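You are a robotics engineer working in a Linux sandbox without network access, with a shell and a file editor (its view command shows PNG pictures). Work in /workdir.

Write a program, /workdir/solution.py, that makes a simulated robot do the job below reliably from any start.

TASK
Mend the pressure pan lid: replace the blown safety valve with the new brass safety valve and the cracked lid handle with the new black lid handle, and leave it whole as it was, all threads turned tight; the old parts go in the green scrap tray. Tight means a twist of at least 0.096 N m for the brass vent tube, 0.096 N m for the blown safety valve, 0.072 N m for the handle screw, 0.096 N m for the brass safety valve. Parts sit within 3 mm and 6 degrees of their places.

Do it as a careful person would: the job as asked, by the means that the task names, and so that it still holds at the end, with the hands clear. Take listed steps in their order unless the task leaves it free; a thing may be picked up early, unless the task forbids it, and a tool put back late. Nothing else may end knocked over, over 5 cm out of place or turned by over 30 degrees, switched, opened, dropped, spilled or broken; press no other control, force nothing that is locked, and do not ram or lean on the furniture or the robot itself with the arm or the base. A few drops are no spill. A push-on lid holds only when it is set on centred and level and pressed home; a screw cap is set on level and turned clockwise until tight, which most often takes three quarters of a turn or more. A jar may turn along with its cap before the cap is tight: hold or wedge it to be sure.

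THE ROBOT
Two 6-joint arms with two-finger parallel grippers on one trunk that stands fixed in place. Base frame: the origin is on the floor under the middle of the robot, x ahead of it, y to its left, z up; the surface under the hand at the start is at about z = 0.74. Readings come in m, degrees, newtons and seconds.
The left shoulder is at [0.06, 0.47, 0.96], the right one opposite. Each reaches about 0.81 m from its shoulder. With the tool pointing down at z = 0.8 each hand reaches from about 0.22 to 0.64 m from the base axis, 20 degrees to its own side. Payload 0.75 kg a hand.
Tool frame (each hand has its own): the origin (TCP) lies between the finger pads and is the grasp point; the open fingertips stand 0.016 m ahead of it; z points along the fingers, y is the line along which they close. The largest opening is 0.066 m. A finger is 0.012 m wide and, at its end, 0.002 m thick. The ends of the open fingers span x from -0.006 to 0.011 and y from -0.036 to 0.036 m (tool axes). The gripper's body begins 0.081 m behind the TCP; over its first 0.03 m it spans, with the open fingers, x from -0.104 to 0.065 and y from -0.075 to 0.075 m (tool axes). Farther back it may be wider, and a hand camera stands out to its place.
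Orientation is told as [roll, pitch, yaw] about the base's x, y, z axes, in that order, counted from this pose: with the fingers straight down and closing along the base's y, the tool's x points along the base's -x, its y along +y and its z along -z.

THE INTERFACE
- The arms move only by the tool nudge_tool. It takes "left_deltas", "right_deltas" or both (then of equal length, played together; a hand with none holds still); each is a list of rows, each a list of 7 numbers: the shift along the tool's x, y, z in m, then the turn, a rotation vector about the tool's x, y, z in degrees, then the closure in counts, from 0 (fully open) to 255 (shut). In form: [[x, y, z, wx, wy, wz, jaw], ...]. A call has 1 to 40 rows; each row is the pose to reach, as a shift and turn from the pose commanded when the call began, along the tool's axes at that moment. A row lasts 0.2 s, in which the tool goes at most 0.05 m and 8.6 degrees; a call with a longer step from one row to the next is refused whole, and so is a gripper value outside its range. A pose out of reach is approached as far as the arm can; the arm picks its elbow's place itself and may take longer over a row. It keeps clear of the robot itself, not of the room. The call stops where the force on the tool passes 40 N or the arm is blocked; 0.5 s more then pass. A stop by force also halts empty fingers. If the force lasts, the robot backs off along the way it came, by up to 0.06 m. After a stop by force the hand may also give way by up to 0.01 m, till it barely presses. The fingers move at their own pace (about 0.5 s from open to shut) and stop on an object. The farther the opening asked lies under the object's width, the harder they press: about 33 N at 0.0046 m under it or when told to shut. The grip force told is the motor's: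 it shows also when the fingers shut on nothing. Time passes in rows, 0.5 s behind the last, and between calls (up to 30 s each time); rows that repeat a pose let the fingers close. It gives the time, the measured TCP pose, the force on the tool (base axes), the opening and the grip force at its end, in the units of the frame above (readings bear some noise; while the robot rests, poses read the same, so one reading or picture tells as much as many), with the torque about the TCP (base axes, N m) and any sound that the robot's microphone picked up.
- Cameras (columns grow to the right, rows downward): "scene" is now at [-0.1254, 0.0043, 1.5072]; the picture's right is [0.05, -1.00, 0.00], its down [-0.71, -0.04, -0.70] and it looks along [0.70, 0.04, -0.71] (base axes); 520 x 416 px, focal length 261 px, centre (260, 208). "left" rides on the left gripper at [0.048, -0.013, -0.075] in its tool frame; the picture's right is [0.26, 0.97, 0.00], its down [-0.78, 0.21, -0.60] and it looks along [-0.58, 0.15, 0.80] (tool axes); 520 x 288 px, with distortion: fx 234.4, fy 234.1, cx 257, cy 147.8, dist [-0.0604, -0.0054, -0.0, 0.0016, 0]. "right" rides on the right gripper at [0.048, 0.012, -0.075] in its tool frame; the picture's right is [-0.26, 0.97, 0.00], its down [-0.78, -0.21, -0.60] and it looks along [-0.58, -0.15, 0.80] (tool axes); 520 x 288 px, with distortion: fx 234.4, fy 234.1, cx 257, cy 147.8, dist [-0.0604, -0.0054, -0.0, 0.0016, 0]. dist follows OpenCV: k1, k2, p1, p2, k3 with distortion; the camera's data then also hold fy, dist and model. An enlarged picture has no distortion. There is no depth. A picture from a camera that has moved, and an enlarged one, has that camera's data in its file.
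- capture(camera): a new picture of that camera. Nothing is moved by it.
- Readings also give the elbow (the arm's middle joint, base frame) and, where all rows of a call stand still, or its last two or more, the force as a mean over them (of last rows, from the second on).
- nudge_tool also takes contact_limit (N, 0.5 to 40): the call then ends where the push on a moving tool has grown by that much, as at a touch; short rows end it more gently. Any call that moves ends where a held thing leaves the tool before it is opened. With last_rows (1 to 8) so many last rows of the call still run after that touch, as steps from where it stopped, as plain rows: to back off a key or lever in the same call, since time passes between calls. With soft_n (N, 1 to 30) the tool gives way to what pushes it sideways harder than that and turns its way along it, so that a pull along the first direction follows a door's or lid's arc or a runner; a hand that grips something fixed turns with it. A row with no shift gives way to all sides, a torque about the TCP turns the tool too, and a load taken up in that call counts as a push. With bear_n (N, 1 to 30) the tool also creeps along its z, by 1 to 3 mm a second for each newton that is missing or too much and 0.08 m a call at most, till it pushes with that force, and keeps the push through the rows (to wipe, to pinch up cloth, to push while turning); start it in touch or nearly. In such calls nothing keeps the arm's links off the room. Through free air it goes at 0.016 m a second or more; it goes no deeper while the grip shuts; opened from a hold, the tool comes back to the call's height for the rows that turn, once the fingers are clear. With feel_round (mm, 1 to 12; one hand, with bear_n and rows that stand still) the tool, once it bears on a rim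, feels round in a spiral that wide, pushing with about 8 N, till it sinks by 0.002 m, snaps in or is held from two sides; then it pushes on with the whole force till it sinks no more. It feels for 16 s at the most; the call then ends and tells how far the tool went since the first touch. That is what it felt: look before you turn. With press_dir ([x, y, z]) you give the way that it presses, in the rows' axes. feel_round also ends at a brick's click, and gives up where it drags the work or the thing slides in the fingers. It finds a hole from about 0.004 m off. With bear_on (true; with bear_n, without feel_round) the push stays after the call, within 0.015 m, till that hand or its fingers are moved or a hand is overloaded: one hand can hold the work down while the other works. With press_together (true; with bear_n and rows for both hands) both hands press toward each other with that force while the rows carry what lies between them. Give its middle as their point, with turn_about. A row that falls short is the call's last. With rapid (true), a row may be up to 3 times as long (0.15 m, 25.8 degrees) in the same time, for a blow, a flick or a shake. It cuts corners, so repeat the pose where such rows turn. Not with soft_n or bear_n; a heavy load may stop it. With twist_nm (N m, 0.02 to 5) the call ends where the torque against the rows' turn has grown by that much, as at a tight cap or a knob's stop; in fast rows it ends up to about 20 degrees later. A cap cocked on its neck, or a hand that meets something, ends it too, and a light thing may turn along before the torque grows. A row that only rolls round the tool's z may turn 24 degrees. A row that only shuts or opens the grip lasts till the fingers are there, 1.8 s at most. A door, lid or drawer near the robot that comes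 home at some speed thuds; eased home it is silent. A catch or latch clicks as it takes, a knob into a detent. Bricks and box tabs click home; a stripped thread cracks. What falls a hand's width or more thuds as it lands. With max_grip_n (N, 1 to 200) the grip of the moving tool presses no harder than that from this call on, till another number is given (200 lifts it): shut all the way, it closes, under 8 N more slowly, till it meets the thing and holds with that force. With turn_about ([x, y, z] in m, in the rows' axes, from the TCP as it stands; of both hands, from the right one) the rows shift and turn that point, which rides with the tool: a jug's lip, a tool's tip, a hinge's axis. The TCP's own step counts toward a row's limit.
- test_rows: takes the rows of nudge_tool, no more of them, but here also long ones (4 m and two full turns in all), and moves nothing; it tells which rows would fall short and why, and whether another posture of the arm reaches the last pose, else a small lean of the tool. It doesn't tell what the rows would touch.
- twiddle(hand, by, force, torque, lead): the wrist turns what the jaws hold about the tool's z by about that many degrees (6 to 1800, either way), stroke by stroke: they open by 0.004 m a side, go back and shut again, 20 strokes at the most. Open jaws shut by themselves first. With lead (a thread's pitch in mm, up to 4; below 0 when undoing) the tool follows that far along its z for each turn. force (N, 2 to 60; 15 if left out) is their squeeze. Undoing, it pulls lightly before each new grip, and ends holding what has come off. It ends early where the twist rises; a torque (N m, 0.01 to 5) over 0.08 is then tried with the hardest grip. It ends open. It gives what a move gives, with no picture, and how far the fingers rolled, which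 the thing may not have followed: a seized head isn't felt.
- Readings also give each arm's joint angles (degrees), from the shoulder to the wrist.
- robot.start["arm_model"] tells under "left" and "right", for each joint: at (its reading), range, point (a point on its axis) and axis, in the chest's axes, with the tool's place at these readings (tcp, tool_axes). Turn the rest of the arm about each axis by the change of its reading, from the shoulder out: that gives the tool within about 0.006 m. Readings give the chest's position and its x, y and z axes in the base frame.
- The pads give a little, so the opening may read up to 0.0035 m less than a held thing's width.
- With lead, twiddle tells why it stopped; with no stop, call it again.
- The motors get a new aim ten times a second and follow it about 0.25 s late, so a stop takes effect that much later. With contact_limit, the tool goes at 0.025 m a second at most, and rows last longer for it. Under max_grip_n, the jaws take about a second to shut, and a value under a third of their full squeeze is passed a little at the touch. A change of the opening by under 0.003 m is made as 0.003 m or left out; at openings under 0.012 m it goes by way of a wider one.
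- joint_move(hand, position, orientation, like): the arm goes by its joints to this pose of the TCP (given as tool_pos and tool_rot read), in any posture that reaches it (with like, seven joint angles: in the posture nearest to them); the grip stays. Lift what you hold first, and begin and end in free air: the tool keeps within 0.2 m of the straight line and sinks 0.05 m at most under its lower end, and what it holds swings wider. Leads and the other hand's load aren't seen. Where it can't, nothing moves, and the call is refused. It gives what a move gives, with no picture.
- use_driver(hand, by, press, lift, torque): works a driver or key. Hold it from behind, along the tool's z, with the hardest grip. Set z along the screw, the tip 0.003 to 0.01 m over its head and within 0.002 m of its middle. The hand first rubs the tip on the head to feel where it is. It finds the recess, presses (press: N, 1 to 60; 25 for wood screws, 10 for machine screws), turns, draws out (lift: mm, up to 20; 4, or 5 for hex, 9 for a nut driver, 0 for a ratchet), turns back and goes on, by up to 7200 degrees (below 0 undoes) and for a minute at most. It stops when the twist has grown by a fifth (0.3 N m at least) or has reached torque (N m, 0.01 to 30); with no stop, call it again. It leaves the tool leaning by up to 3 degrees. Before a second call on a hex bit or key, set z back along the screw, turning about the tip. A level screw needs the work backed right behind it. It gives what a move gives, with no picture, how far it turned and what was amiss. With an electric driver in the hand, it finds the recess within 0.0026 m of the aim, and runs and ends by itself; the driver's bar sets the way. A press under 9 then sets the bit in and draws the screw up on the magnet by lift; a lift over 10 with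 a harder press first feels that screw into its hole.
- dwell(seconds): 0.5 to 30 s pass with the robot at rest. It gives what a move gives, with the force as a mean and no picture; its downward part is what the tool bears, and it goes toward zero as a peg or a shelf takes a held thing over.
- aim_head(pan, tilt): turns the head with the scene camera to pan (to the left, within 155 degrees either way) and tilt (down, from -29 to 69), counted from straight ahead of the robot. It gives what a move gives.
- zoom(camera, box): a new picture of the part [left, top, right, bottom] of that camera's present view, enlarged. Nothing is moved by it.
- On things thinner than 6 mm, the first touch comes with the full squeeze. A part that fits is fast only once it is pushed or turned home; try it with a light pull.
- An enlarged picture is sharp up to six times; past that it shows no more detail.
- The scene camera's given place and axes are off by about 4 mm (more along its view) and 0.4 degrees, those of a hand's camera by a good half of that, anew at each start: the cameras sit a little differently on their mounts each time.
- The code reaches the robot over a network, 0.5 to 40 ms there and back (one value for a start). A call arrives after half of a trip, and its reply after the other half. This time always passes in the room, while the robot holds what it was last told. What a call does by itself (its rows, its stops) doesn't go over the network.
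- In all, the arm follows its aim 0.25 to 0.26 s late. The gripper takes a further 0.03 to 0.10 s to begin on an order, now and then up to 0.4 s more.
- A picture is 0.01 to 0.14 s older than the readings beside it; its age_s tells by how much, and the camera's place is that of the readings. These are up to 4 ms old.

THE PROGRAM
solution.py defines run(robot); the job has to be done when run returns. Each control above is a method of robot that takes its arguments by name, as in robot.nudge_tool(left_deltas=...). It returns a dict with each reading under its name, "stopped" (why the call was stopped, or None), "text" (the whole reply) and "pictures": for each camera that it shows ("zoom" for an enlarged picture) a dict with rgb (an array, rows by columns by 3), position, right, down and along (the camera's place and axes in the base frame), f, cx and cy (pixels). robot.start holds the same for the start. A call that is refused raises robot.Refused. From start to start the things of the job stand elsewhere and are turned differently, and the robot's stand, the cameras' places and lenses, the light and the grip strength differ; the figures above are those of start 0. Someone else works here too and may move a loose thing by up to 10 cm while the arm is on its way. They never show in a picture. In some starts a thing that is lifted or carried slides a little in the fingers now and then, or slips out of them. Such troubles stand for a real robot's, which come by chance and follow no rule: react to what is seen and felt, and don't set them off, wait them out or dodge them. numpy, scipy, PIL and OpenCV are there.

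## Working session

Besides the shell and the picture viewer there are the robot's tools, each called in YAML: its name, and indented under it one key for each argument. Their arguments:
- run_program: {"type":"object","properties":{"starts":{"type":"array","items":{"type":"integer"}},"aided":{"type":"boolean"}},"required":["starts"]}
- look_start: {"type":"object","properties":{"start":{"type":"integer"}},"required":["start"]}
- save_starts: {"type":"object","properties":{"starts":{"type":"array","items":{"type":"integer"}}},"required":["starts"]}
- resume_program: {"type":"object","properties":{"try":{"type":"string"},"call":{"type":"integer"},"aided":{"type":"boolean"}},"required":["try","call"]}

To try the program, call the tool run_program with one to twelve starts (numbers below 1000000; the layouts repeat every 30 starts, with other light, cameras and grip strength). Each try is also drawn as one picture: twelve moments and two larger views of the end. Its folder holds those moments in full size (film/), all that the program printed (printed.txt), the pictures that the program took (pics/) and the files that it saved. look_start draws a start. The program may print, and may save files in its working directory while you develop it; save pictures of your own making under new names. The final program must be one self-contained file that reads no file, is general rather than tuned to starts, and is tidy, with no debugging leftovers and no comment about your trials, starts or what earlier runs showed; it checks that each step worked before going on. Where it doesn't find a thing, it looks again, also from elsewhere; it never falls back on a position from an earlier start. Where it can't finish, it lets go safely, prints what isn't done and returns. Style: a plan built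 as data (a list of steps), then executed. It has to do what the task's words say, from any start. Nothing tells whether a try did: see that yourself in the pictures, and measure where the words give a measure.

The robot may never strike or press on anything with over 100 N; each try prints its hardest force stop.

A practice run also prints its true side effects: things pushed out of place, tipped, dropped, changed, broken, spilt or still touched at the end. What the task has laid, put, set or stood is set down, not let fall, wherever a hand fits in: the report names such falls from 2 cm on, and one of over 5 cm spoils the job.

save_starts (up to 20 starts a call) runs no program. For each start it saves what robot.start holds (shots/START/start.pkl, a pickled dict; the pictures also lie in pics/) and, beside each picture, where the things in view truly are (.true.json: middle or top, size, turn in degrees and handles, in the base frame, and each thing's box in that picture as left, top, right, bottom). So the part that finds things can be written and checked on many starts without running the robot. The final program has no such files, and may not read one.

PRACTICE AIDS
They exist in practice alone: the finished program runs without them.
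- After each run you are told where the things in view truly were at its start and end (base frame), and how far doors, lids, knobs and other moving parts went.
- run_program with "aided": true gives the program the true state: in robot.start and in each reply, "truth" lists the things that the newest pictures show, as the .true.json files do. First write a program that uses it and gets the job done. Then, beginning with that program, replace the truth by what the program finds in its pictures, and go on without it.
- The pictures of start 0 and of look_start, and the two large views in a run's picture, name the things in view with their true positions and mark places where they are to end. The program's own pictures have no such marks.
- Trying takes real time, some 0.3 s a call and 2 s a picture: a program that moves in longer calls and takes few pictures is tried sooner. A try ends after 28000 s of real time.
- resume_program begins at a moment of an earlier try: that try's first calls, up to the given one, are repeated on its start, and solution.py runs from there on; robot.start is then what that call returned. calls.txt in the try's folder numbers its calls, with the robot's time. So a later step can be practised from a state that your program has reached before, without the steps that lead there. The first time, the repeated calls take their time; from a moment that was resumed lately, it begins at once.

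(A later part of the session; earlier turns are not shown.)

```bash
cd /workdir && wc src/*.py exp/*.py tools/*.py && cat src/10_geom.py src/20_vision.py
```

```text
   206    935   7458 src/10_geom.py
   261   1858  14123 src/20_vision.py
    69    665   4316 src/30_models.py
   393   2261  19001 src/40_arm.py
   127    895   6257 src/50_things.py
   210   1455  11965 src/60_bench.py
   172   1255  10527 src/65_find.py
   305   1981  16501 src/70_handling.py
   245   1380  11820 src/80_job.py
    55    308   2556 src/90_plan.py
     2      2  15177 exp/blob.py
   138    596   9667 exp/dev.py
    27    103   1599 exp/e1.py
     2     27    231 exp/opt.py
    32    161   2504 exp/truth.py
    31     99   1740 exp/watch.py
     6     17    367 tools/base.py
    51    184   3144 tools/bundle.py
    21     73   1408 tools/calls.py
    11     23    602 tools/draw.py
    12     47    711 tools/layouts.py
    71    252   4385 tools/mock.py
    18     64    836 tools/mockdev.py
    61    210   3807 tools/mocklib.py
    18     58    886 tools/mont.py
    19     64   1012 tools/rec.py
    33    136   2010 tools/rp.py
  2596  15109 154610 total
from collections import Counter, namedtuple
from contextlib import suppress
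from copy import copy
from itertools import product
from operator import attrgetter

import cv2
import numpy as np
from scipy.spatial import ConvexHull
from scipy.spatial.transform import Rotation

MM = 0.001
TABLE = 0.74
UP = np.array([0.0, 0.0, 1.0])
DOWNWARD = np.diag([-1.0, 1.0, -1.0])


# ---------------------------------------------------------------- poses (4 x 4 matrices)

def turn(degrees):
    """Rotation matrix of a rotation vector in degrees."""
    return cv2.Rodrigues(np.radians(np.asarray(degrees, float)))[0]


def turn_of(rot):
    """Rotation vector in degrees of a rotation matrix."""
    axis = np.array([rot[2, 1] - rot[1, 2], rot[0, 2] - rot[2, 0], rot[1, 0] - rot[0, 1]]) / 2
    sine, cosine = np.sqrt(axis @ axis), (np.trace(rot) - 1) / 2
    if sine < 1e-6 and cosine < 0:
        return Rotation.from_matrix(rot).as_rotvec(degrees=True)
    return axis * np.degrees(np.arctan2(sine, cosine) / sine if sine > 0 else 1.0)


def pose(pos=(0, 0, 0), rot=None):
    out = np.eye(4)
    out[:3, 3] = pos
    if rot is not None:
        out[:3, :3] = rot
    return out


def shift(x=0.0, y=0.0, z=0.0):
    return pose((x, y, z))


def spin(degrees):
    return pose(rot=turn((0, 0, degrees)))


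def flat(x, y, z, yaw):
    return pose((x, y, z), turn((0, 0, yaw)))


def inv(a):
    return pose(-a[:3, :3].T @ a[:3, 3], a[:3, :3].T)


def carry(a, points):
    return np.asarray(points, float) @ a[:3, :3].T + a[:3, 3]


def yaw_of(a):
    return float(np.degrees(np.arctan2(a[1, 0], a[0, 0])))


def wrap(degrees, period=360.0):
    return (degrees + period / 2) % period - period / 2


def unit(v):
    v = np.asarray(v, float)
    return v / np.maximum(np.linalg.norm(v, axis=-1, keepdims=True), 1e-12)


def angle_between(a, b):
    return float(np.degrees(np.arccos(np.clip(unit(a) @ unit(b), -1, 1))))


def align(a, b):
    """The least rotation that takes direction a to direction b."""
    axis = np.cross(unit(a), unit(b))
    if np.linalg.norm(axis) < 1e-9:
        axis = np.cross(unit(a), (0.6, 0.8, 0.01))
    return turn(unit(axis) * angle_between(a, b))


def twist(step, about):
    """The motion of a shift (m) and a turn (degrees) about a point."""
    rot = turn(step[3:])
    return pose(about - rot @ about + step[:3], rot)


def twist_of(motion, about):
    return np.r_[carry(motion, about) - about, turn_of(motion[:3, :3])]


# ---------------------------------------------------------------- shapes (given in mm)

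class Solid:
    """A convex body. Its outline counts as an edge, and so does every fold sharper than `fold`.
    One without weight isn't looked for; one that doesn't block is hollow."""

    def __init__(self, points, fold=28.0, weight=1.0, blocks=True):
        self.points = np.asarray(points, float) * MM
        self.weight, self.blocks = weight, blocks
        hull = ConvexHull(self.points)
        face, corner = np.nonzero(hull.neighbors > np.arange(len(hull.neighbors))[:, None])
        other = hull.neighbors[face, corner]
        normals = hull.equations[:, :3]
        bend = np.degrees(np.arccos(np.clip((normals[face] * normals[other]).sum(1), -1, 1)))
        real = bend > 0.05
        face, corner, other = face[real], corner[real], other[real]
        self.starts = self.points[hull.simplices[face, (corner + 1) % 3]]
        self.ends = self.points[hull.simplices[face, (corner + 2) % 3]]
        self.sides = hull.equations[face], hull.equations[other]
        self.sharp = bend[real] > fold
        self.planes = hull.equations[np.unique(hull.equations.round(6), axis=0, return_index=True)[1]]
        self.middle = (self.points.min(0) + self.points.max(0)) / 2
        self.radius = np.linalg.norm(self.points - self.middle, axis=1).max()

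    def moved(self, by):
        other, back = copy(self), inv(by)
        for name in ("points", "starts", "ends", "middle"):
            setattr(other, name, carry(by, getattr(self, name)))
        other.sides, other.planes = [side @ back for side in self.sides], self.planes @ back
        return other

    def edges(self, eye):
        first, second = (side[:, :3] @ eye + side[:, 3] > 0 for side in self.sides)
        seen = (first != second) | (first & self.sharp)
        return self.starts[seen], self.ends[seen]

    def hides(self, eye, points, margin):
        rays = points - eye
        way = unit(rays)
        near = np.linalg.norm(np.cross(way, self.middle - eye), axis=1) < self.radius + abs(margin)
        out = np.zeros(len(points), bool)
        if near.any():
            slope = rays[near] @ self.planes[:, :3].T
            slope[np.abs(slope) < 1e-12] = 1e-12
            at = -(self.planes[:, :3] @ eye + self.planes[:, 3] - margin) / slope
            enter = np.where(slope < 0, at, 0.0).max(1)
            out[near] = enter < np.where(slope > 0, at, 1.0).min(1)
        return out

    def depth(self, points):
        """How far each point lies outside (at least), or inside where negative."""
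        return (points @ self.planes[:, :3].T + self.planes[:, 3]).max(1)


class Ring:
    """A circle drawn on a surface that faces up, such as the rim of a hole."""

    blocks = False

    def __init__(self, x, y, z, radius, weight=1.0):
        self.points = np.array(circle(radius, z, x, y, 64)) * MM
        self.normal, self.weight = UP, weight

    def moved(self, by):
        other = copy(self)
        other.points, other.normal = carry(by, self.points), by[:3, :3] @ self.normal
        return other

    def edges(self, eye):
        keep = slice(None) if (eye - self.points[0]) @ self.normal > 0 else slice(0)
        return self.points[keep], np.roll(self.points, 1, 0)[keep]


def circle(radius, z, x=0.0, y=0.0, n=48):
    return [(x + radius * np.cos(a), y + radius * np.sin(a), z) for a in np.arange(n) * 2 * np.pi / n]


def lathe(profile, x=0.0, y=0.0, n=48, **options):
    return Solid([p for radius, z in profile for p in circle(radius, z, x, y, n)], **options)


def box(x0, x1, half_y, z0, z1, y=0.0, **options):
    return Solid([(x, y + side, z) for x in (x0, x1) for side in (-half_y, half_y) for z in (z0, z1)], **options)


def rounded(corners, radius, **options):
    """The hull of balls round the given points: only its outline shows."""
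    ball = [(radius * np.cos(e) * np.cos(a), radius * np.cos(e) * np.sin(a), radius * np.sin(e))
            for e in np.radians(np.arange(-90, 91, 30)) for a in np.radians(np.arange(0, 360, 30))]
    return Solid((np.array(corners, float)[:, None] + ball).reshape(-1, 3), fold=180.0, **options)


def moved(model, by):
    return [part.moved(by) for part in model]


def samples(model, step):
    """Points along the edges of a model, about a step apart."""
    points = np.vstack([np.linspace(a, b, int(np.linalg.norm(b - a) / step * 2) + 2)
                        for part in model if part.blocks for a, b in zip(part.starts, part.ends)])
    return points[np.unique((points / step).round(), axis=0, return_index=True)[1]]


def clearance(solids, points, most):
    """How far the points stay from the solids and the table, up to `most`."""
    least, low, high = min(most, points[:, 2].min() - TABLE), points.min(0) - most, points.max(0) + most
    for solid in solids:
        if (solid.middle + solid.radius > low).all() and (solid.middle - solid.radius < high).all():
            least = min(least, solid.depth(points).min())
    return least


# ---------------------------------------------------------------- pictures and edge fitting

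GOOD, FAIR = 0.55, 0.35
score_of, cost_of = attrgetter("score"), attrgetter("cost")


class View:
    """One picture with the pose of its camera in the frame that the models are placed in."""

    def __init__(self, picture, camera=None):
        self.rgb = np.asarray(picture["rgb"])
        self.height, self.width = self.rgb.shape[:2]
        axes = np.array([picture["right"], picture["down"], picture["along"]], float).T
        u, _, v = np.linalg.svd(axes)
        self.camera = pose(picture["position"], u @ v) if camera is None else camera
        self.focal = np.array([picture["f"], picture.get("fy") or picture["f"]], float)
        self.centre = np.array([picture["cx"], picture["cy"]], float)
        dist = picture.get("dist")
        self.dist = np.zeros(5) if dist is None else np.asarray(dist, float)
        self.smooth = cv2.GaussianBlur(self.rgb.astype(np.float32), (0, 0), 0.8)

    @property
    def eye(self):
        return self.camera[:3, 3]

    def bend(self, xy):
        k1, k2, p1, p2, k3 = self.dist
        x, y = xy[..., 0], xy[..., 1]
        r2 = np.minimum(x * x + y * y, 3.0)
        gain = 1 + r2 * (k1 + r2 * (k2 + r2 * k3))
        return np.stack([x * gain + 2 * p1 * x * y + p2 * (r2 + 2 * x * x),
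                         y * gain + p1 * (r2 + 2 * y * y) + 2 * p2 * x * y], -1)

    def project(self, points):
        local = (np.asarray(points, float) - self.eye) @ self.camera[:3, :3]
        return self.bend(local[..., :2] / np.maximum(local[..., 2:], 1e-4)) * self.focal + self.centre

    def rays(self, pixels):
        seen = (np.asarray(pixels, float) - self.centre) / self.focal
        xy = seen.copy()
        for _ in range(8):
            xy += seen - self.bend(xy)
        return np.concatenate([xy, np.ones_like(xy[..., :1])], -1) @ self.camera[:3, :3].T

    def at_height(self, pixels, z):
        rays = self.rays(pixels)
        return self.eye + rays * (z - self.eye[2]) / np.minimum(rays[..., 2:], -1e-6)

    def scale(self, point):
        """Pixels per metre at a point."""
        return self.focal[0] / max((point - self.eye) @ self.camera[:3, 2], 0.01)

    def inside(self, pixels, margin=0.0):
        return ((pixels > margin) & (pixels < np.array([self.width, self.height]) - margin)).all(-1)

    def from_above(self, middle, half, grain):
        """The same picture as a camera here that looks straight down shows it, round a point."""
        focal, size = (self.eye[2] - middle[2]) / grain, int(2 * half / grain)
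        centre = size / 2 + (middle - self.eye)[[1, 0]] / grain
        data = dict(position=self.eye, right=(0, -1, 0), down=(-1, 0, 0), along=-UP, f=focal, cx=centre[0], cy=centre[1])
        grid = np.stack(np.meshgrid(np.arange(size), np.arange(size)), -1) + 0.5
        points = View(dict(data, rgb=self.rgb)).at_height(grid, middle[2])
        return View(dict(data, rgb=self.read(self.rgb, self.project(points))))

    def read(self, image, pixels):
        where = (np.asarray(pixels) - 0.5).astype(np.float32)
        return cv2.remap(image, where[..., 0], where[..., 1], cv2.INTER_LINEAR, borderMode=cv2.BORDER_REPLICATE)


class Outline:
    """Points on those edges of a placed model that a view shows, in the model's frame."""

    def __init__(self, view, model, place, others=(), spacing=4.0, most=700):
        eye = carry(inv(place), view.eye)
        starts, ends, weights = [], [], []
        for part in model:
            if part.weight > 0:
                a, b = part.edges(eye)
                starts.append(a), ends.append(b), weights.append(np.full(len(a), part.weight))
        starts, ends, weights = (np.concatenate(x) for x in (starts, ends, weights))
        a, b = view.project(carry(place, starts)), view.project(carry(place, ends))
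        size = np.array([view.width, view.height])
        outside = (np.maximum(a, b) < 0).any(1) | (np.minimum(a, b) > size).any(1)
        lengths = np.where(outside, 0.0, np.minimum(np.linalg.norm(b - a, axis=1), 2000.0))
        total = np.cumsum(lengths)
        marks = np.arange(0.5, total[-1] if len(total) else 0.0, max(spacing, lengths.sum() / (2 * most)))
        edge = np.searchsorted(total, marks)
        along = (1 - (total[edge] - marks) / lengths[edge])[:, None]
        points = starts[edge] + along * (ends - starts)[edge]
        keep = view.inside(view.project(carry(place, points)), 3)
        keep &= ~hidden(view.eye, carry(place, points), [(model, place)], -0.12 * MM)
        for other, where, margin in others:
            keep &= ~hidden(view.eye, carry(place, points), [(other, where)], margin)
        self.view = view
        self.points, self.weights = points[keep], weights[edge][keep]
        self.tangents = unit((ends - starts)[edge][keep])

    def in_picture(self, place):
        pixels = self.view.project(carry(place, self.points))
        along = unit(self.view.project(carry(place, self.points + 1e-4 * self.tangents)) - pixels)
        return pixels, along, along[:, ::-1] * (1, -1)

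    def match(self, place, spread):
        """For each point the likeliest edge near it: where it is, its normal and how clear it is."""
        reach = int(np.clip(2.5 * spread, 3, 40)) + 2
        pixels, along, across = self.in_picture(place)
        line = pixels[:, None] + across[:, None] * np.arange(-reach - 1, reach + 2)[:, None]
        colour = sum(self.view.read(self.view.smooth, line + step * along[:, None]) for step in (-1.5, 0, 1.5)) / 3
        strength, steep = (np.sqrt(((x[:, 2:] - x[:, :-2]) ** 2).mean(2)) for x in (tone_of(colour), colour))
        strength *= self.view.inside(line[:, 1:-1], 1)
        mid, before, after = strength[:, 3:-3], strength[:, 2:-4], strength[:, 4:-2]
        clear = np.clip(mid - 0.025, 0, None) / (mid + 0.06) * (mid >= before) * (mid > after)
        best = (clear * np.exp(-0.5 * (np.arange(3 - reach, reach - 2) / spread) ** 2)).argmax(1)
        rows, top = np.arange(len(pixels)), best + 3
        for _ in range(2):
            top = top - 1 + np.stack([steep[rows, top + k] for k in (-1, 0, 1)]).argmax(0)
        before, mid, after = (steep[rows, top + k] for k in (-1, 0, 1))
        offsets = top - reach + np.clip(0.5 * (after - before) / np.maximum(2 * mid - before - after, 1e-6), -0.5, 0.5)
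        return pixels + across * offsets[:, None], across, clear[rows, best]


def tone_of(colour):
    return np.log(colour + 22)


def hidden(eye, points, bodies, margin):
    out = np.zeros(len(points), bool)
    for model, place in bodies:
        back = inv(place)
        local_eye, local = carry(back, eye), carry(back, points)
        for part in model:
            if part.blocks and len(points):
                out |= part.hides(local_eye, local, margin)
    return out


class Fit:
    """A model's fitted place. `score` is the share of its edges that the pictures confirm, and `doubt`
    the covariance of the place, along and round its own axes at the point `about`."""

    def __init__(self, place, score=0.0, count=0, about=None, doubt=None):
        self.place, self.score, self.count, self.about, self.doubt = place, score, count, about, doubt


def doubts(shift_by, turn_by, axes=np.eye(3)):
    """The covariance of a place that is unsure along (m) and round (degrees) three axes."""
    both = np.kron(np.eye(2), axes)
    return both @ np.diag(np.r_[np.broadcast_to(shift_by, 3), np.broadcast_to(turn_by, 3)] ** 2 + 1e-12) @ both.T


def fit(views, model, place, doubt, about=(0, 0, 0), others=(), start=2.0 * MM, expected=None):
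    """Slide a model onto its edges. `doubt` is how far it may stray from `expected`, along and round its
    own axes at the point `about`; `start` is how far off its edges may be at first."""
    about, slack = np.asarray(about, float), np.linalg.cholesky(doubt)
    expected = place if expected is None else expected
    probes = np.diag([1e-5] * 3 + [1e-2] * 3)
    outlines = []
    for step, share in enumerate((1, 1, 0.7, 0.5, 0.35, 0.25, 0.15, 0.1, 0.05, 0, 0)):
        if step % 4 == 0:
            outlines = [o for o in (Outline(v, model or v.model, place, others) for v in views) if len(o.points) > 3]
        if not outlines:
            return Fit(place, about=about, doubt=doubt)
        slopes, misses, weights, spreads, worths = [], [], [], [], []
        for outline in outlines:
            scale = outline.view.scale(carry(place, about))
            spread = max(share * start * scale, 1.0, 0.2 * MM * scale)
            goal, across, clear = outline.match(place, spread)
            pixels = outline.view.project(carry(place, outline.points))
            nudged = [outline.view.project(carry(place @ twist(p, about), outline.points)) for p in probes]
            slopes.append(np.stack([((n - pixels) * across).sum(1) for n in nudged], 1) / probes.diagonal())
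            misses.append(((goal - pixels) * across).sum(1))
            weights.append(clear * outline.weights)
            spreads.append(np.full(len(clear), spread))
            worths.append(np.full(len(clear), min(0.15, 50 / len(clear))))
        slope, miss, weight, spread, worth = (np.concatenate(x) for x in (slopes, misses, weights, spreads, worths))
        strayed = np.linalg.solve(slack, twist_of(inv(expected) @ place, about))
        move, scaled = np.zeros(6), slope @ slack
        for _ in range(4):
            trust = worth * weight / (spread ** 2 * 0.5 + (miss - slope @ move) ** 2)
            left = np.linalg.inv(scaled.T @ (scaled * trust[:, None]) + np.eye(6))
            move = slack @ left @ (scaled.T @ (trust * miss) - strayed)
        place = place @ twist(move, about)
    full = np.concatenate([o.weights for o in outlines])
    score = (np.minimum(weight * 2, full) * (np.abs(miss - slope @ move) < 1.2 * spread)).sum() / full.sum()
    return Fit(place, float(score), len(miss), about, slack @ left @ slack.T)


def responses(view, shrink):
    """For eight directions, how clearly an edge runs across each at every pixel of the shrunk picture."""
    small = cv2.resize(tone_of(view.smooth), None, fx=1 / shrink, fy=1 / shrink, interpolation=cv2.INTER_AREA)
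    gx, gy = (cv2.Sobel(small, cv2.CV_32F, dx, 1 - dx) / 4 for dx in (1, 0))
    xx, xy, yy = (gx * gx).mean(2), (gx * gy).mean(2), (gy * gy).mean(2)
    strength = np.sqrt(xx + yy)
    clear = np.clip(strength - 0.02, 0, None) / (strength + 0.07)
    maps = []
    for a in np.arange(8) * np.pi / 8:
        share = (xx * np.cos(a) ** 2 + xy * np.sin(2 * a) + yy * np.sin(a) ** 2) / (xx + yy + 1e-9)
        maps.append((clear * (share ** 3 - 0.3)).astype(np.float32))
    return maps


def seek(view, model, places, reach, about=(0, 0, 0), others=(), grain=0.8 * MM, keep=3, level=False, apart=0.0):
    """Slide the outline of each trial place across the picture by up to `reach`, at its distance or else
    `level`. Gives the best scores with their places, which lie at least `apart` from each other."""
    scale = view.scale(carry(places[0], about))
    shrink = max(1, int(round(grain * scale)))
    span = int(np.ceil(reach * scale / shrink))
    maps = [np.pad(m, span + 1) for m in responses(view, shrink)]
    found, blot = [], max(2, int(apart * scale / shrink))
    for place in places:
        outline = Outline(view, model, place, others, spacing=max(3.0, 1.5 * shrink), most=250)
        if len(outline.points) < 8:
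            continue
        pixels, _, across = outline.in_picture(place)
        bins = np.round(np.arctan2(across[:, 1], across[:, 0]) * 8 / np.pi).astype(int) % 8
        total = np.zeros((2 * span + 1,) * 2, np.float32)
        for (u, v), k, weight in zip((pixels / shrink).astype(int) + 1, bins, outline.weights):
            total += weight * maps[k][v:v + 2 * span + 1, u:u + 2 * span + 1]
        total /= outline.weights.sum()
        for _ in range(keep):
            v, u = np.unravel_index(total.argmax(), total.shape)
            point = carry(place, about)
            pixel = view.project(point) + (np.array([u, v]) - span) * shrink
            there = (view.at_height(pixel, point[2]) if level
                     else view.eye + view.rays(pixel) * view.focal[0] / view.scale(point))
            found.append((float(total[v, u]), pose(there - point) @ place))
            total[max(v - blot, 0):v + blot + 1, max(u - blot, 0):u + blot + 1] = -1
    best = []
    for score, place in sorted(found, key=lambda f: -f[0]):
        if len(best) < keep and all(np.linalg.norm(carry(place, about) - carry(other, about)) >= apart for _, other in best):
            best.append((score, place))
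    return best


def find(views, model, place, doubt, about, others):
    """Seek a model as far round a place as the doubt allows, then fit it."""
    spread = np.sqrt(np.diag(doubt))
    reach = max(min(3 * spread[:3].max(), 35 * MM), 2 * spread[:3].max(), 3 * MM)
    shown = views[0].height / views[0].scale(carry(place, about))
    size = min(max(np.abs(part.points - about).max() for part in model), shown / 2)
    grain = max(reach / 14, np.radians(spread[3:].max()) * size / 12, 0.3 * MM)
    pitch = np.degrees(2.5 * grain / size)
    turns = [np.zeros(3)] + [np.eye(3)[axis] * sign * k * pitch for axis in range(3) for sign in (-1, 1)
                             for k in range(1, 1 + int(2.5 * spread[3 + axis] / pitch))]
    trials = [place @ twist(np.r_[0, 0, 0, t], about) for t in turns]
    starts = [place] + [p for _, p in seek(views[0], model, trials, reach, about, others, grain, keep=2)]
    fits = [fit(views, model, start, doubt, about, others, min(4 * grain, 0.15 * size), place) for start in starts]
    return max(fits, key=score_of)


def find_any(views, model, place, guesses, about, others):
    """`find` with ever wider doubts, till the fit is good. Gives the best fit and which doubt led to it."""
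    fits = []
    for doubt in guesses:
        fits.append(find(views, model, place, doubt, about, others))
        if fits[-1].score > GOOD:
            break
    which = int(np.argmax([seen.score - 0.04 * k for k, seen in enumerate(fits)]))
    return fits[which], which
```

```bash
cd /workdir && cat src/30_models.py src/50_things.py
```

```text
# ---------------------------------------------------------------- the things, in mm
# Every part of the lid is drawn where it sits on the whole lid: origin on the table under the lid's
# middle, x along the handle. Screws and valves have their origin under the middle of the head.

def sections(*cuts):
    return [(x, side * y, z) for x, y, heights in cuts for side in (-1, 1) for z in heights]


def pair(corners, opening, **options):
    return [Solid([(x, side * (opening / MM / 2 + y), z) for x, y, z in corners], **options) for side in (-1, 1)]


def basin(half_x, half_y, corner, wall, top, chamfer=0):
    """A tray: its outline, its floor and its four walls."""
    outline = [p for x in (-1, 1) for y in (-1, 1) for z, inset in ((0, chamfer), (2 * chamfer, 0), (top, 0))
               for p in circle(corner - inset, z, x * (half_x - corner), y * (half_y - corner), 24)]
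    return ([Solid(outline, fold=60, blocks=False), box(-half_x + 3, half_x - 3, half_y - 3, 0, 4, weight=0)]
            + [box(side * half_x, side * (half_x - wall), half_y - corner / 2, 0, top, weight=0) for side in (-1, 1)]
            + [box(corner / 2 - half_x, half_x - corner / 2, wall / 2, 0, top, side * (half_y - wall / 2), weight=0)
               for side in (-1, 1)])


FINGER_END = [(-1.7, -0.07, 16), (8.34, -0.07, 16), (-1.7, 1.5, 16), (8.34, 1.5, 16)]
FINGER_TIP = FINGER_END + [(-12.2, 2.8, -14), (13, 2.8, -14), (-4, 19, -14), (14.2, 14.8, -14)]
FINGER = FINGER_END + [(-30.4, 7.8, -66), (21.1, 7.8, -66), (-8, 49.3, -66), (24.4, 37.8, -66)]
KNUCKLE = [(x, y, z) for y in (9, 27) for x, z in ((15, -24.5), (21.5, -39), (27.7, -51), (12, -70), (0, -70))]
FINGER_POINTS = np.vstack([samples(pair(FINGER_TIP, 0)[1:], 3.5 * MM), samples(pair(FINGER, 0)[1:] + pair(KNUCKLE, 0)[1:], 12 * MM)])
BODY_POINTS = MM * np.array([(x, y, -74) for x in np.linspace(-110, 70, 10) for y in np.linspace(-80, 80, 7)]
                            + [(x, y, -115) for x in (-110, 70) for y in np.linspace(-80, 80, 7)]
                            + [(x, y, -57) for x in (45, 70) for y in (-35, 0, 35)])
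TIP = np.array([0.0, 0.0, 16 * MM])


def fingers(opening):
    return pair(FINGER_TIP, opening, fold=180)


def hand(opening):
    return pair(FINGER, opening, weight=0) + pair(KNUCKLE, opening, weight=0)


def hand_points(opening):
    finger = FINGER_POINTS + (0, opening / 2, 0)
    return np.vstack([finger, finger * (1, -1, 1), BODY_POINTS])


SCREW = [lathe([(4.5, 0), (4.5, 2.8), (3.64, 4)]), Ring(0, 0, 4, 2.75), lathe([(2, -18), (2.5, -17.3), (2.5, 0)], fold=60)]
VALVE = [lathe([(10.35, 0), (10.35, 10.9)], n=6), lathe([(4.45, 10.9), (4.45, 12)]), lathe([(3.9, -7), (3.9, 0)])]
GUARD = [box(77, 121, 13, 50, 52), box(121, 123, 16.8, 50, 72)] + [Ring(x, 0, 52, 3.33) for x in (86, 110)]
HANDLE = [box(74, 124, 15, 36, 50),
          rounded(sections((36, 9.24, (53.2, 54.4)), (71.1, 11.94, (53.2, 54.4))), 3),
          rounded(sections((127.5, 10.7, (36.1, 46)), (160.6, 8.07, (36.1, 46))), 4),
          rounded(sections((160.6, 8.07, (36.1, 46)), (242, 11.4, (36.1, 46)), (247.4, 9.25, (36.1, 46)),
                           (250.9, 5.7, (36.1, 46))), 4),
          rounded(sections((235.9, 7.55, (3, 36)), (245.2, 7.55, (3, 36))), 3)]
HANDLE += [Ring(x, 0, 50, 3.16) for x in (86, 110)]
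LID = [lathe([(98.3, 0), (98.3, 17.9)], n=96), lathe([(88.05, 20.3), (75.1, 26.6)], n=96),
       lathe([(11, 26.7), (9.5, 36.4)]), lathe([(10.5, 28.7), (9.53, 36.4)], 46), Ring(46, 0, 36.4, 4.4),
       box(75.4, 121.8, 13.55, 21, 36), lathe([(14.67, 46.7), (14.67, 67.85), (7.8, 71.4)]), lathe([(7.8, 71.4), (7.8, 80.7)])]
LID += [part for x in (86, 110) for part in (lathe([(4.82, 36), (4.82, 39.8), (4, 41.45)], x), Ring(x, 0, 41.45, 2.6))]
RACK_TOP, RACK_HOLES = 19.0, ((-30.3, 3.1), (-70.4, 3.1), (-115.5, 4.45))
TRAY = basin(160, 110, 17, 5, 12.5) + [box(-134, -12.3, 13, 4, RACK_TOP), box(-66.3, -50.6, 19.5, 4, 40, 65.5)]
TRAY += [Ring(x, 0, RACK_TOP, radius, weight=2) for x, radius in RACK_HOLES]
SCRAP = basin(149.3, 79.2, 14, 4, 29, 2)
DRIVER = moved([lathe([(10, -101), (15.5, -95), (16, -55), (14, -30), (10.5, -17)], n=24, fold=180),
                lathe([(10.5, -17), (11, -5), (7, 0)], n=24, fold=180), lathe([(2.5, 0), (2.5, 102)], n=12, fold=180)],
               pose((0, 0, 13 * MM), turn((0, 93.4, 0))))


# ---------------------------------------------------------------- what is known of the things

Grip = namedtuple("Grip", "tool width cost")
Thread = namedtuple("Thread", "pitch length period width opening leeway press twist")
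Post = namedtuple("Post", "seat tool half rest")


def grips(pinches, pads):
    """All ways to hold a thing, each as the tool's pose in the thing's frame. A pinch is a point, the line
    to close along, the width there and a cost; a pad is where that point lies on the fingers, and a cost."""
    for point, line, width, cost in pinches:
        for y in (unit(line), -unit(line)):
            for angle in np.arange(0, 360, 7.5):
                x = turn(y * angle) @ unit(np.cross(y, UP + (1e-6, 0, 0)))
                rot = np.array([x, y, np.cross(x, y)]).T
                for across, deep, extra in pads:
                    tool = pose(np.array(point) * MM - rot @ (TIP + (across * MM, 0, -deep * MM)), rot)
                    yield Grip(tool, width * MM, cost + extra)


def round_about(point, angles, width, cost=0.0):
    return [(point, turn((0, 0, angle))[:, 0], width, cost) for angle in angles]


class Kind:
    """One sort of thing: where to look at it (`focus`, in pictures so high), the point that goes first into
    its seat (`foot`), how to hold it, and which of its sides can lie down."""

    def __init__(self, model, focus, spans, foot=(0, 0, 0), pinches=(), pads=(), downs=(), thread=None):
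        self.model, self.spans, self.thread = model, spans, thread
        self.focus, self.foot = np.array(focus) * MM, np.array(foot) * MM
        self.grips = list(grips(pinches, pads))
        self.spins = range(0, 360, thread.period or 30) if thread else [0]
        corners = np.vstack([part.points for part in model])
        self.size = np.ptp(corners, axis=0).max()
        self.points = samples(model, self.size / 16)
        faces, self.middle = ConvexHull(corners).equations[:, :3], (corners.min(0) + corners.max(0)) / 2

        def lying(tilt):
            return shift(*-carry(tilt, self.middle)[:2], -carry(tilt, corners)[:, 2].min()) @ tilt

        self.rests = [lying(pose(rot=align(faces[(faces @ unit(down)).argmax()], -UP))) for down in downs]
        self.leans = [lying(pose(rot=turn((0, tilt, 0))) @ spin(angle)) for tilt in (22, 45, 65, 90, 115, 135, 158)
                      for angle in range(0, thread.period or 1, 30)] if thread else self.rests

    def turned(self, postures):
        """Postures in all the headings, some degrees apart, in which they look different."""
        def period(posture):
            return self.thread.period or 1 if self.thread and abs(posture[2, 2]) > 0.99 else 360
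        return [spin(heading) @ posture for posture in postures for heading in range(0, period(posture), 15 if self.size < 0.1 else 5)]


X, Y = np.eye(3)[:2]
SCREWS = Kind(SCREW, (0, 0, -4), (0.10, 0.036), (0, 0, -18), round_about((0, 0, 1.5), range(0, 180, 30), 9.0),
              [(2, 3.5, 0), (5, 3.5, 0.3), (2, 2, 0.6), (5, 2, 0.9)], [(1, 0, -0.1), UP], Thread(0.8 * MM, 4.8 * MM, None, 9 * MM, 0.013, 1.0 * MM, 6, 0.13))
VALVES = Kind(VALVE, (0, 0, 3), (0.10, 0.04), (0, 0, -7),
              round_about((0, 0, 5.5), (30, 90, 150), 17.9) + round_about((0, 0, 5.5), (0, 60, 120), 20.7, 2.0),
              [(2, 6, 0), (4, 4, 0.4), (5, 2.5, 1.0)], [-UP, (0.866, 0.5, 0), UP], Thread(1.3 * MM, 4.0 * MM, 60, 18 * MM, 0.028, 1.6 * MM, 14, 0.2))
GUARDS = Kind(GUARD, (105, 0, 54), (0.11, 0.055), (98, 0, 50),
              [((122, 0, 63), Y, 33.6, 0), ((100, 0, 51), Y, 26, 3), ((88, 0, 51), UP, 2, 3), ((122, 0, 64), X, 2, 3)],
              [(2.5, 6, 0), (4, 3, 1)], [-UP, X, Y, -Y, (-0.41, 0, 0.91)])
HANDLES = Kind(HANDLE, (112, 0, 48), (0.2, 0.075), (98, 0, 36),
               [((x, 0, z), line, width, cost) for x, z, cost in ((112, 44, 0), (140, 41, 0.3), (175, 41, 0.5))
                for line, width in ((Y, 30), (UP, 16))], [(3, 5.5, 0), (4, 3, 1)], [(-0.2, 0, -1), Y, -Y, UP])
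LIDS = Kind(LID, (85, 0, 45), (0.2, 0.06), pinches=[((95, 0, 40), Y, 30, 0)], pads=[(3, 10, 0), (3, 3, 1)])
TRAYS = Kind(TRAY, (-50, 0, 19), (0.2, 0.06))
SCRAPS = Kind(SCRAP, (0, 0, 15), (0.3,))
DRIVERS = Kind(DRIVER, (-50, 0, 15), (0.2,))


def work_pose(x, z, lean=0.0):
    return shift(x * MM, 0, z * MM) @ pose(rot=turn((0, -lean, 0)) @ DOWNWARD) @ shift(0, 0, -TIP[2])


INNER = Post(shift(86 * MM, 0, 52 * MM), work_pose(87.2, 52.4), 19, 0)
OUTER = Post(shift(110 * MM, 0, 52 * MM), work_pose(110.4, 54.4, 13), 21, 4)
VENT = Post(shift(46 * MM, 0, 36.4 * MM), work_pose(47, 39.3), 30, 0)


class Thing:
    """A thing and its `seat` on its `holder`: a tray, the lid, an arm or, without one, the table."""

    def __init__(self, name, kind, holder=None, seat=None, post=None, seen=True):
        self.name, self.kind, self.holder, self.seat, self.post = name, kind, holder, seat, post
        self.seen, self.lost, self.score = seen, False, 0.0
        self.viewer, self.stray, self.hints = None, None, []
        self.wound = self.full if post and holder else 0.0

    @property
    def full(self):
        """The degrees that take a screw or valve from the start of its thread to its seat; `wound` counts them."""
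        return 360 * self.kind.thread.length / self.kind.thread.pitch

    @property
    def rise(self):
        return self.seat[2, 3] - self.post.seat[2, 3]

    @property
    def place(self):
        return self.seat if self.holder is None else self.holder.place @ self.seat

    @property
    def focus(self):
        return carry(self.place, self.kind.focus)

    def put(self, holder, place):
        self.holder, self.seat = holder, place if holder is None else inv(holder.place) @ place


class Spot:
    """Where a thing is to go: any of some seats on a holder, `depth` deep in a hole."""

    def __init__(self, holder, seats, depth=0.0):
        self.holder, self.seats, self.depth = holder, seats, depth

    def place(self, seat):
        return seat if self.holder is None else self.holder.place @ seat


class Lost(Trouble):
    """A thing is not where it was thought to be."""

    def __init__(self, thing):
        super().__init__(f"the {thing.name} is not where it was")
        thing.lost, thing.hints = True, [(thing.holder, thing.seat)]
```

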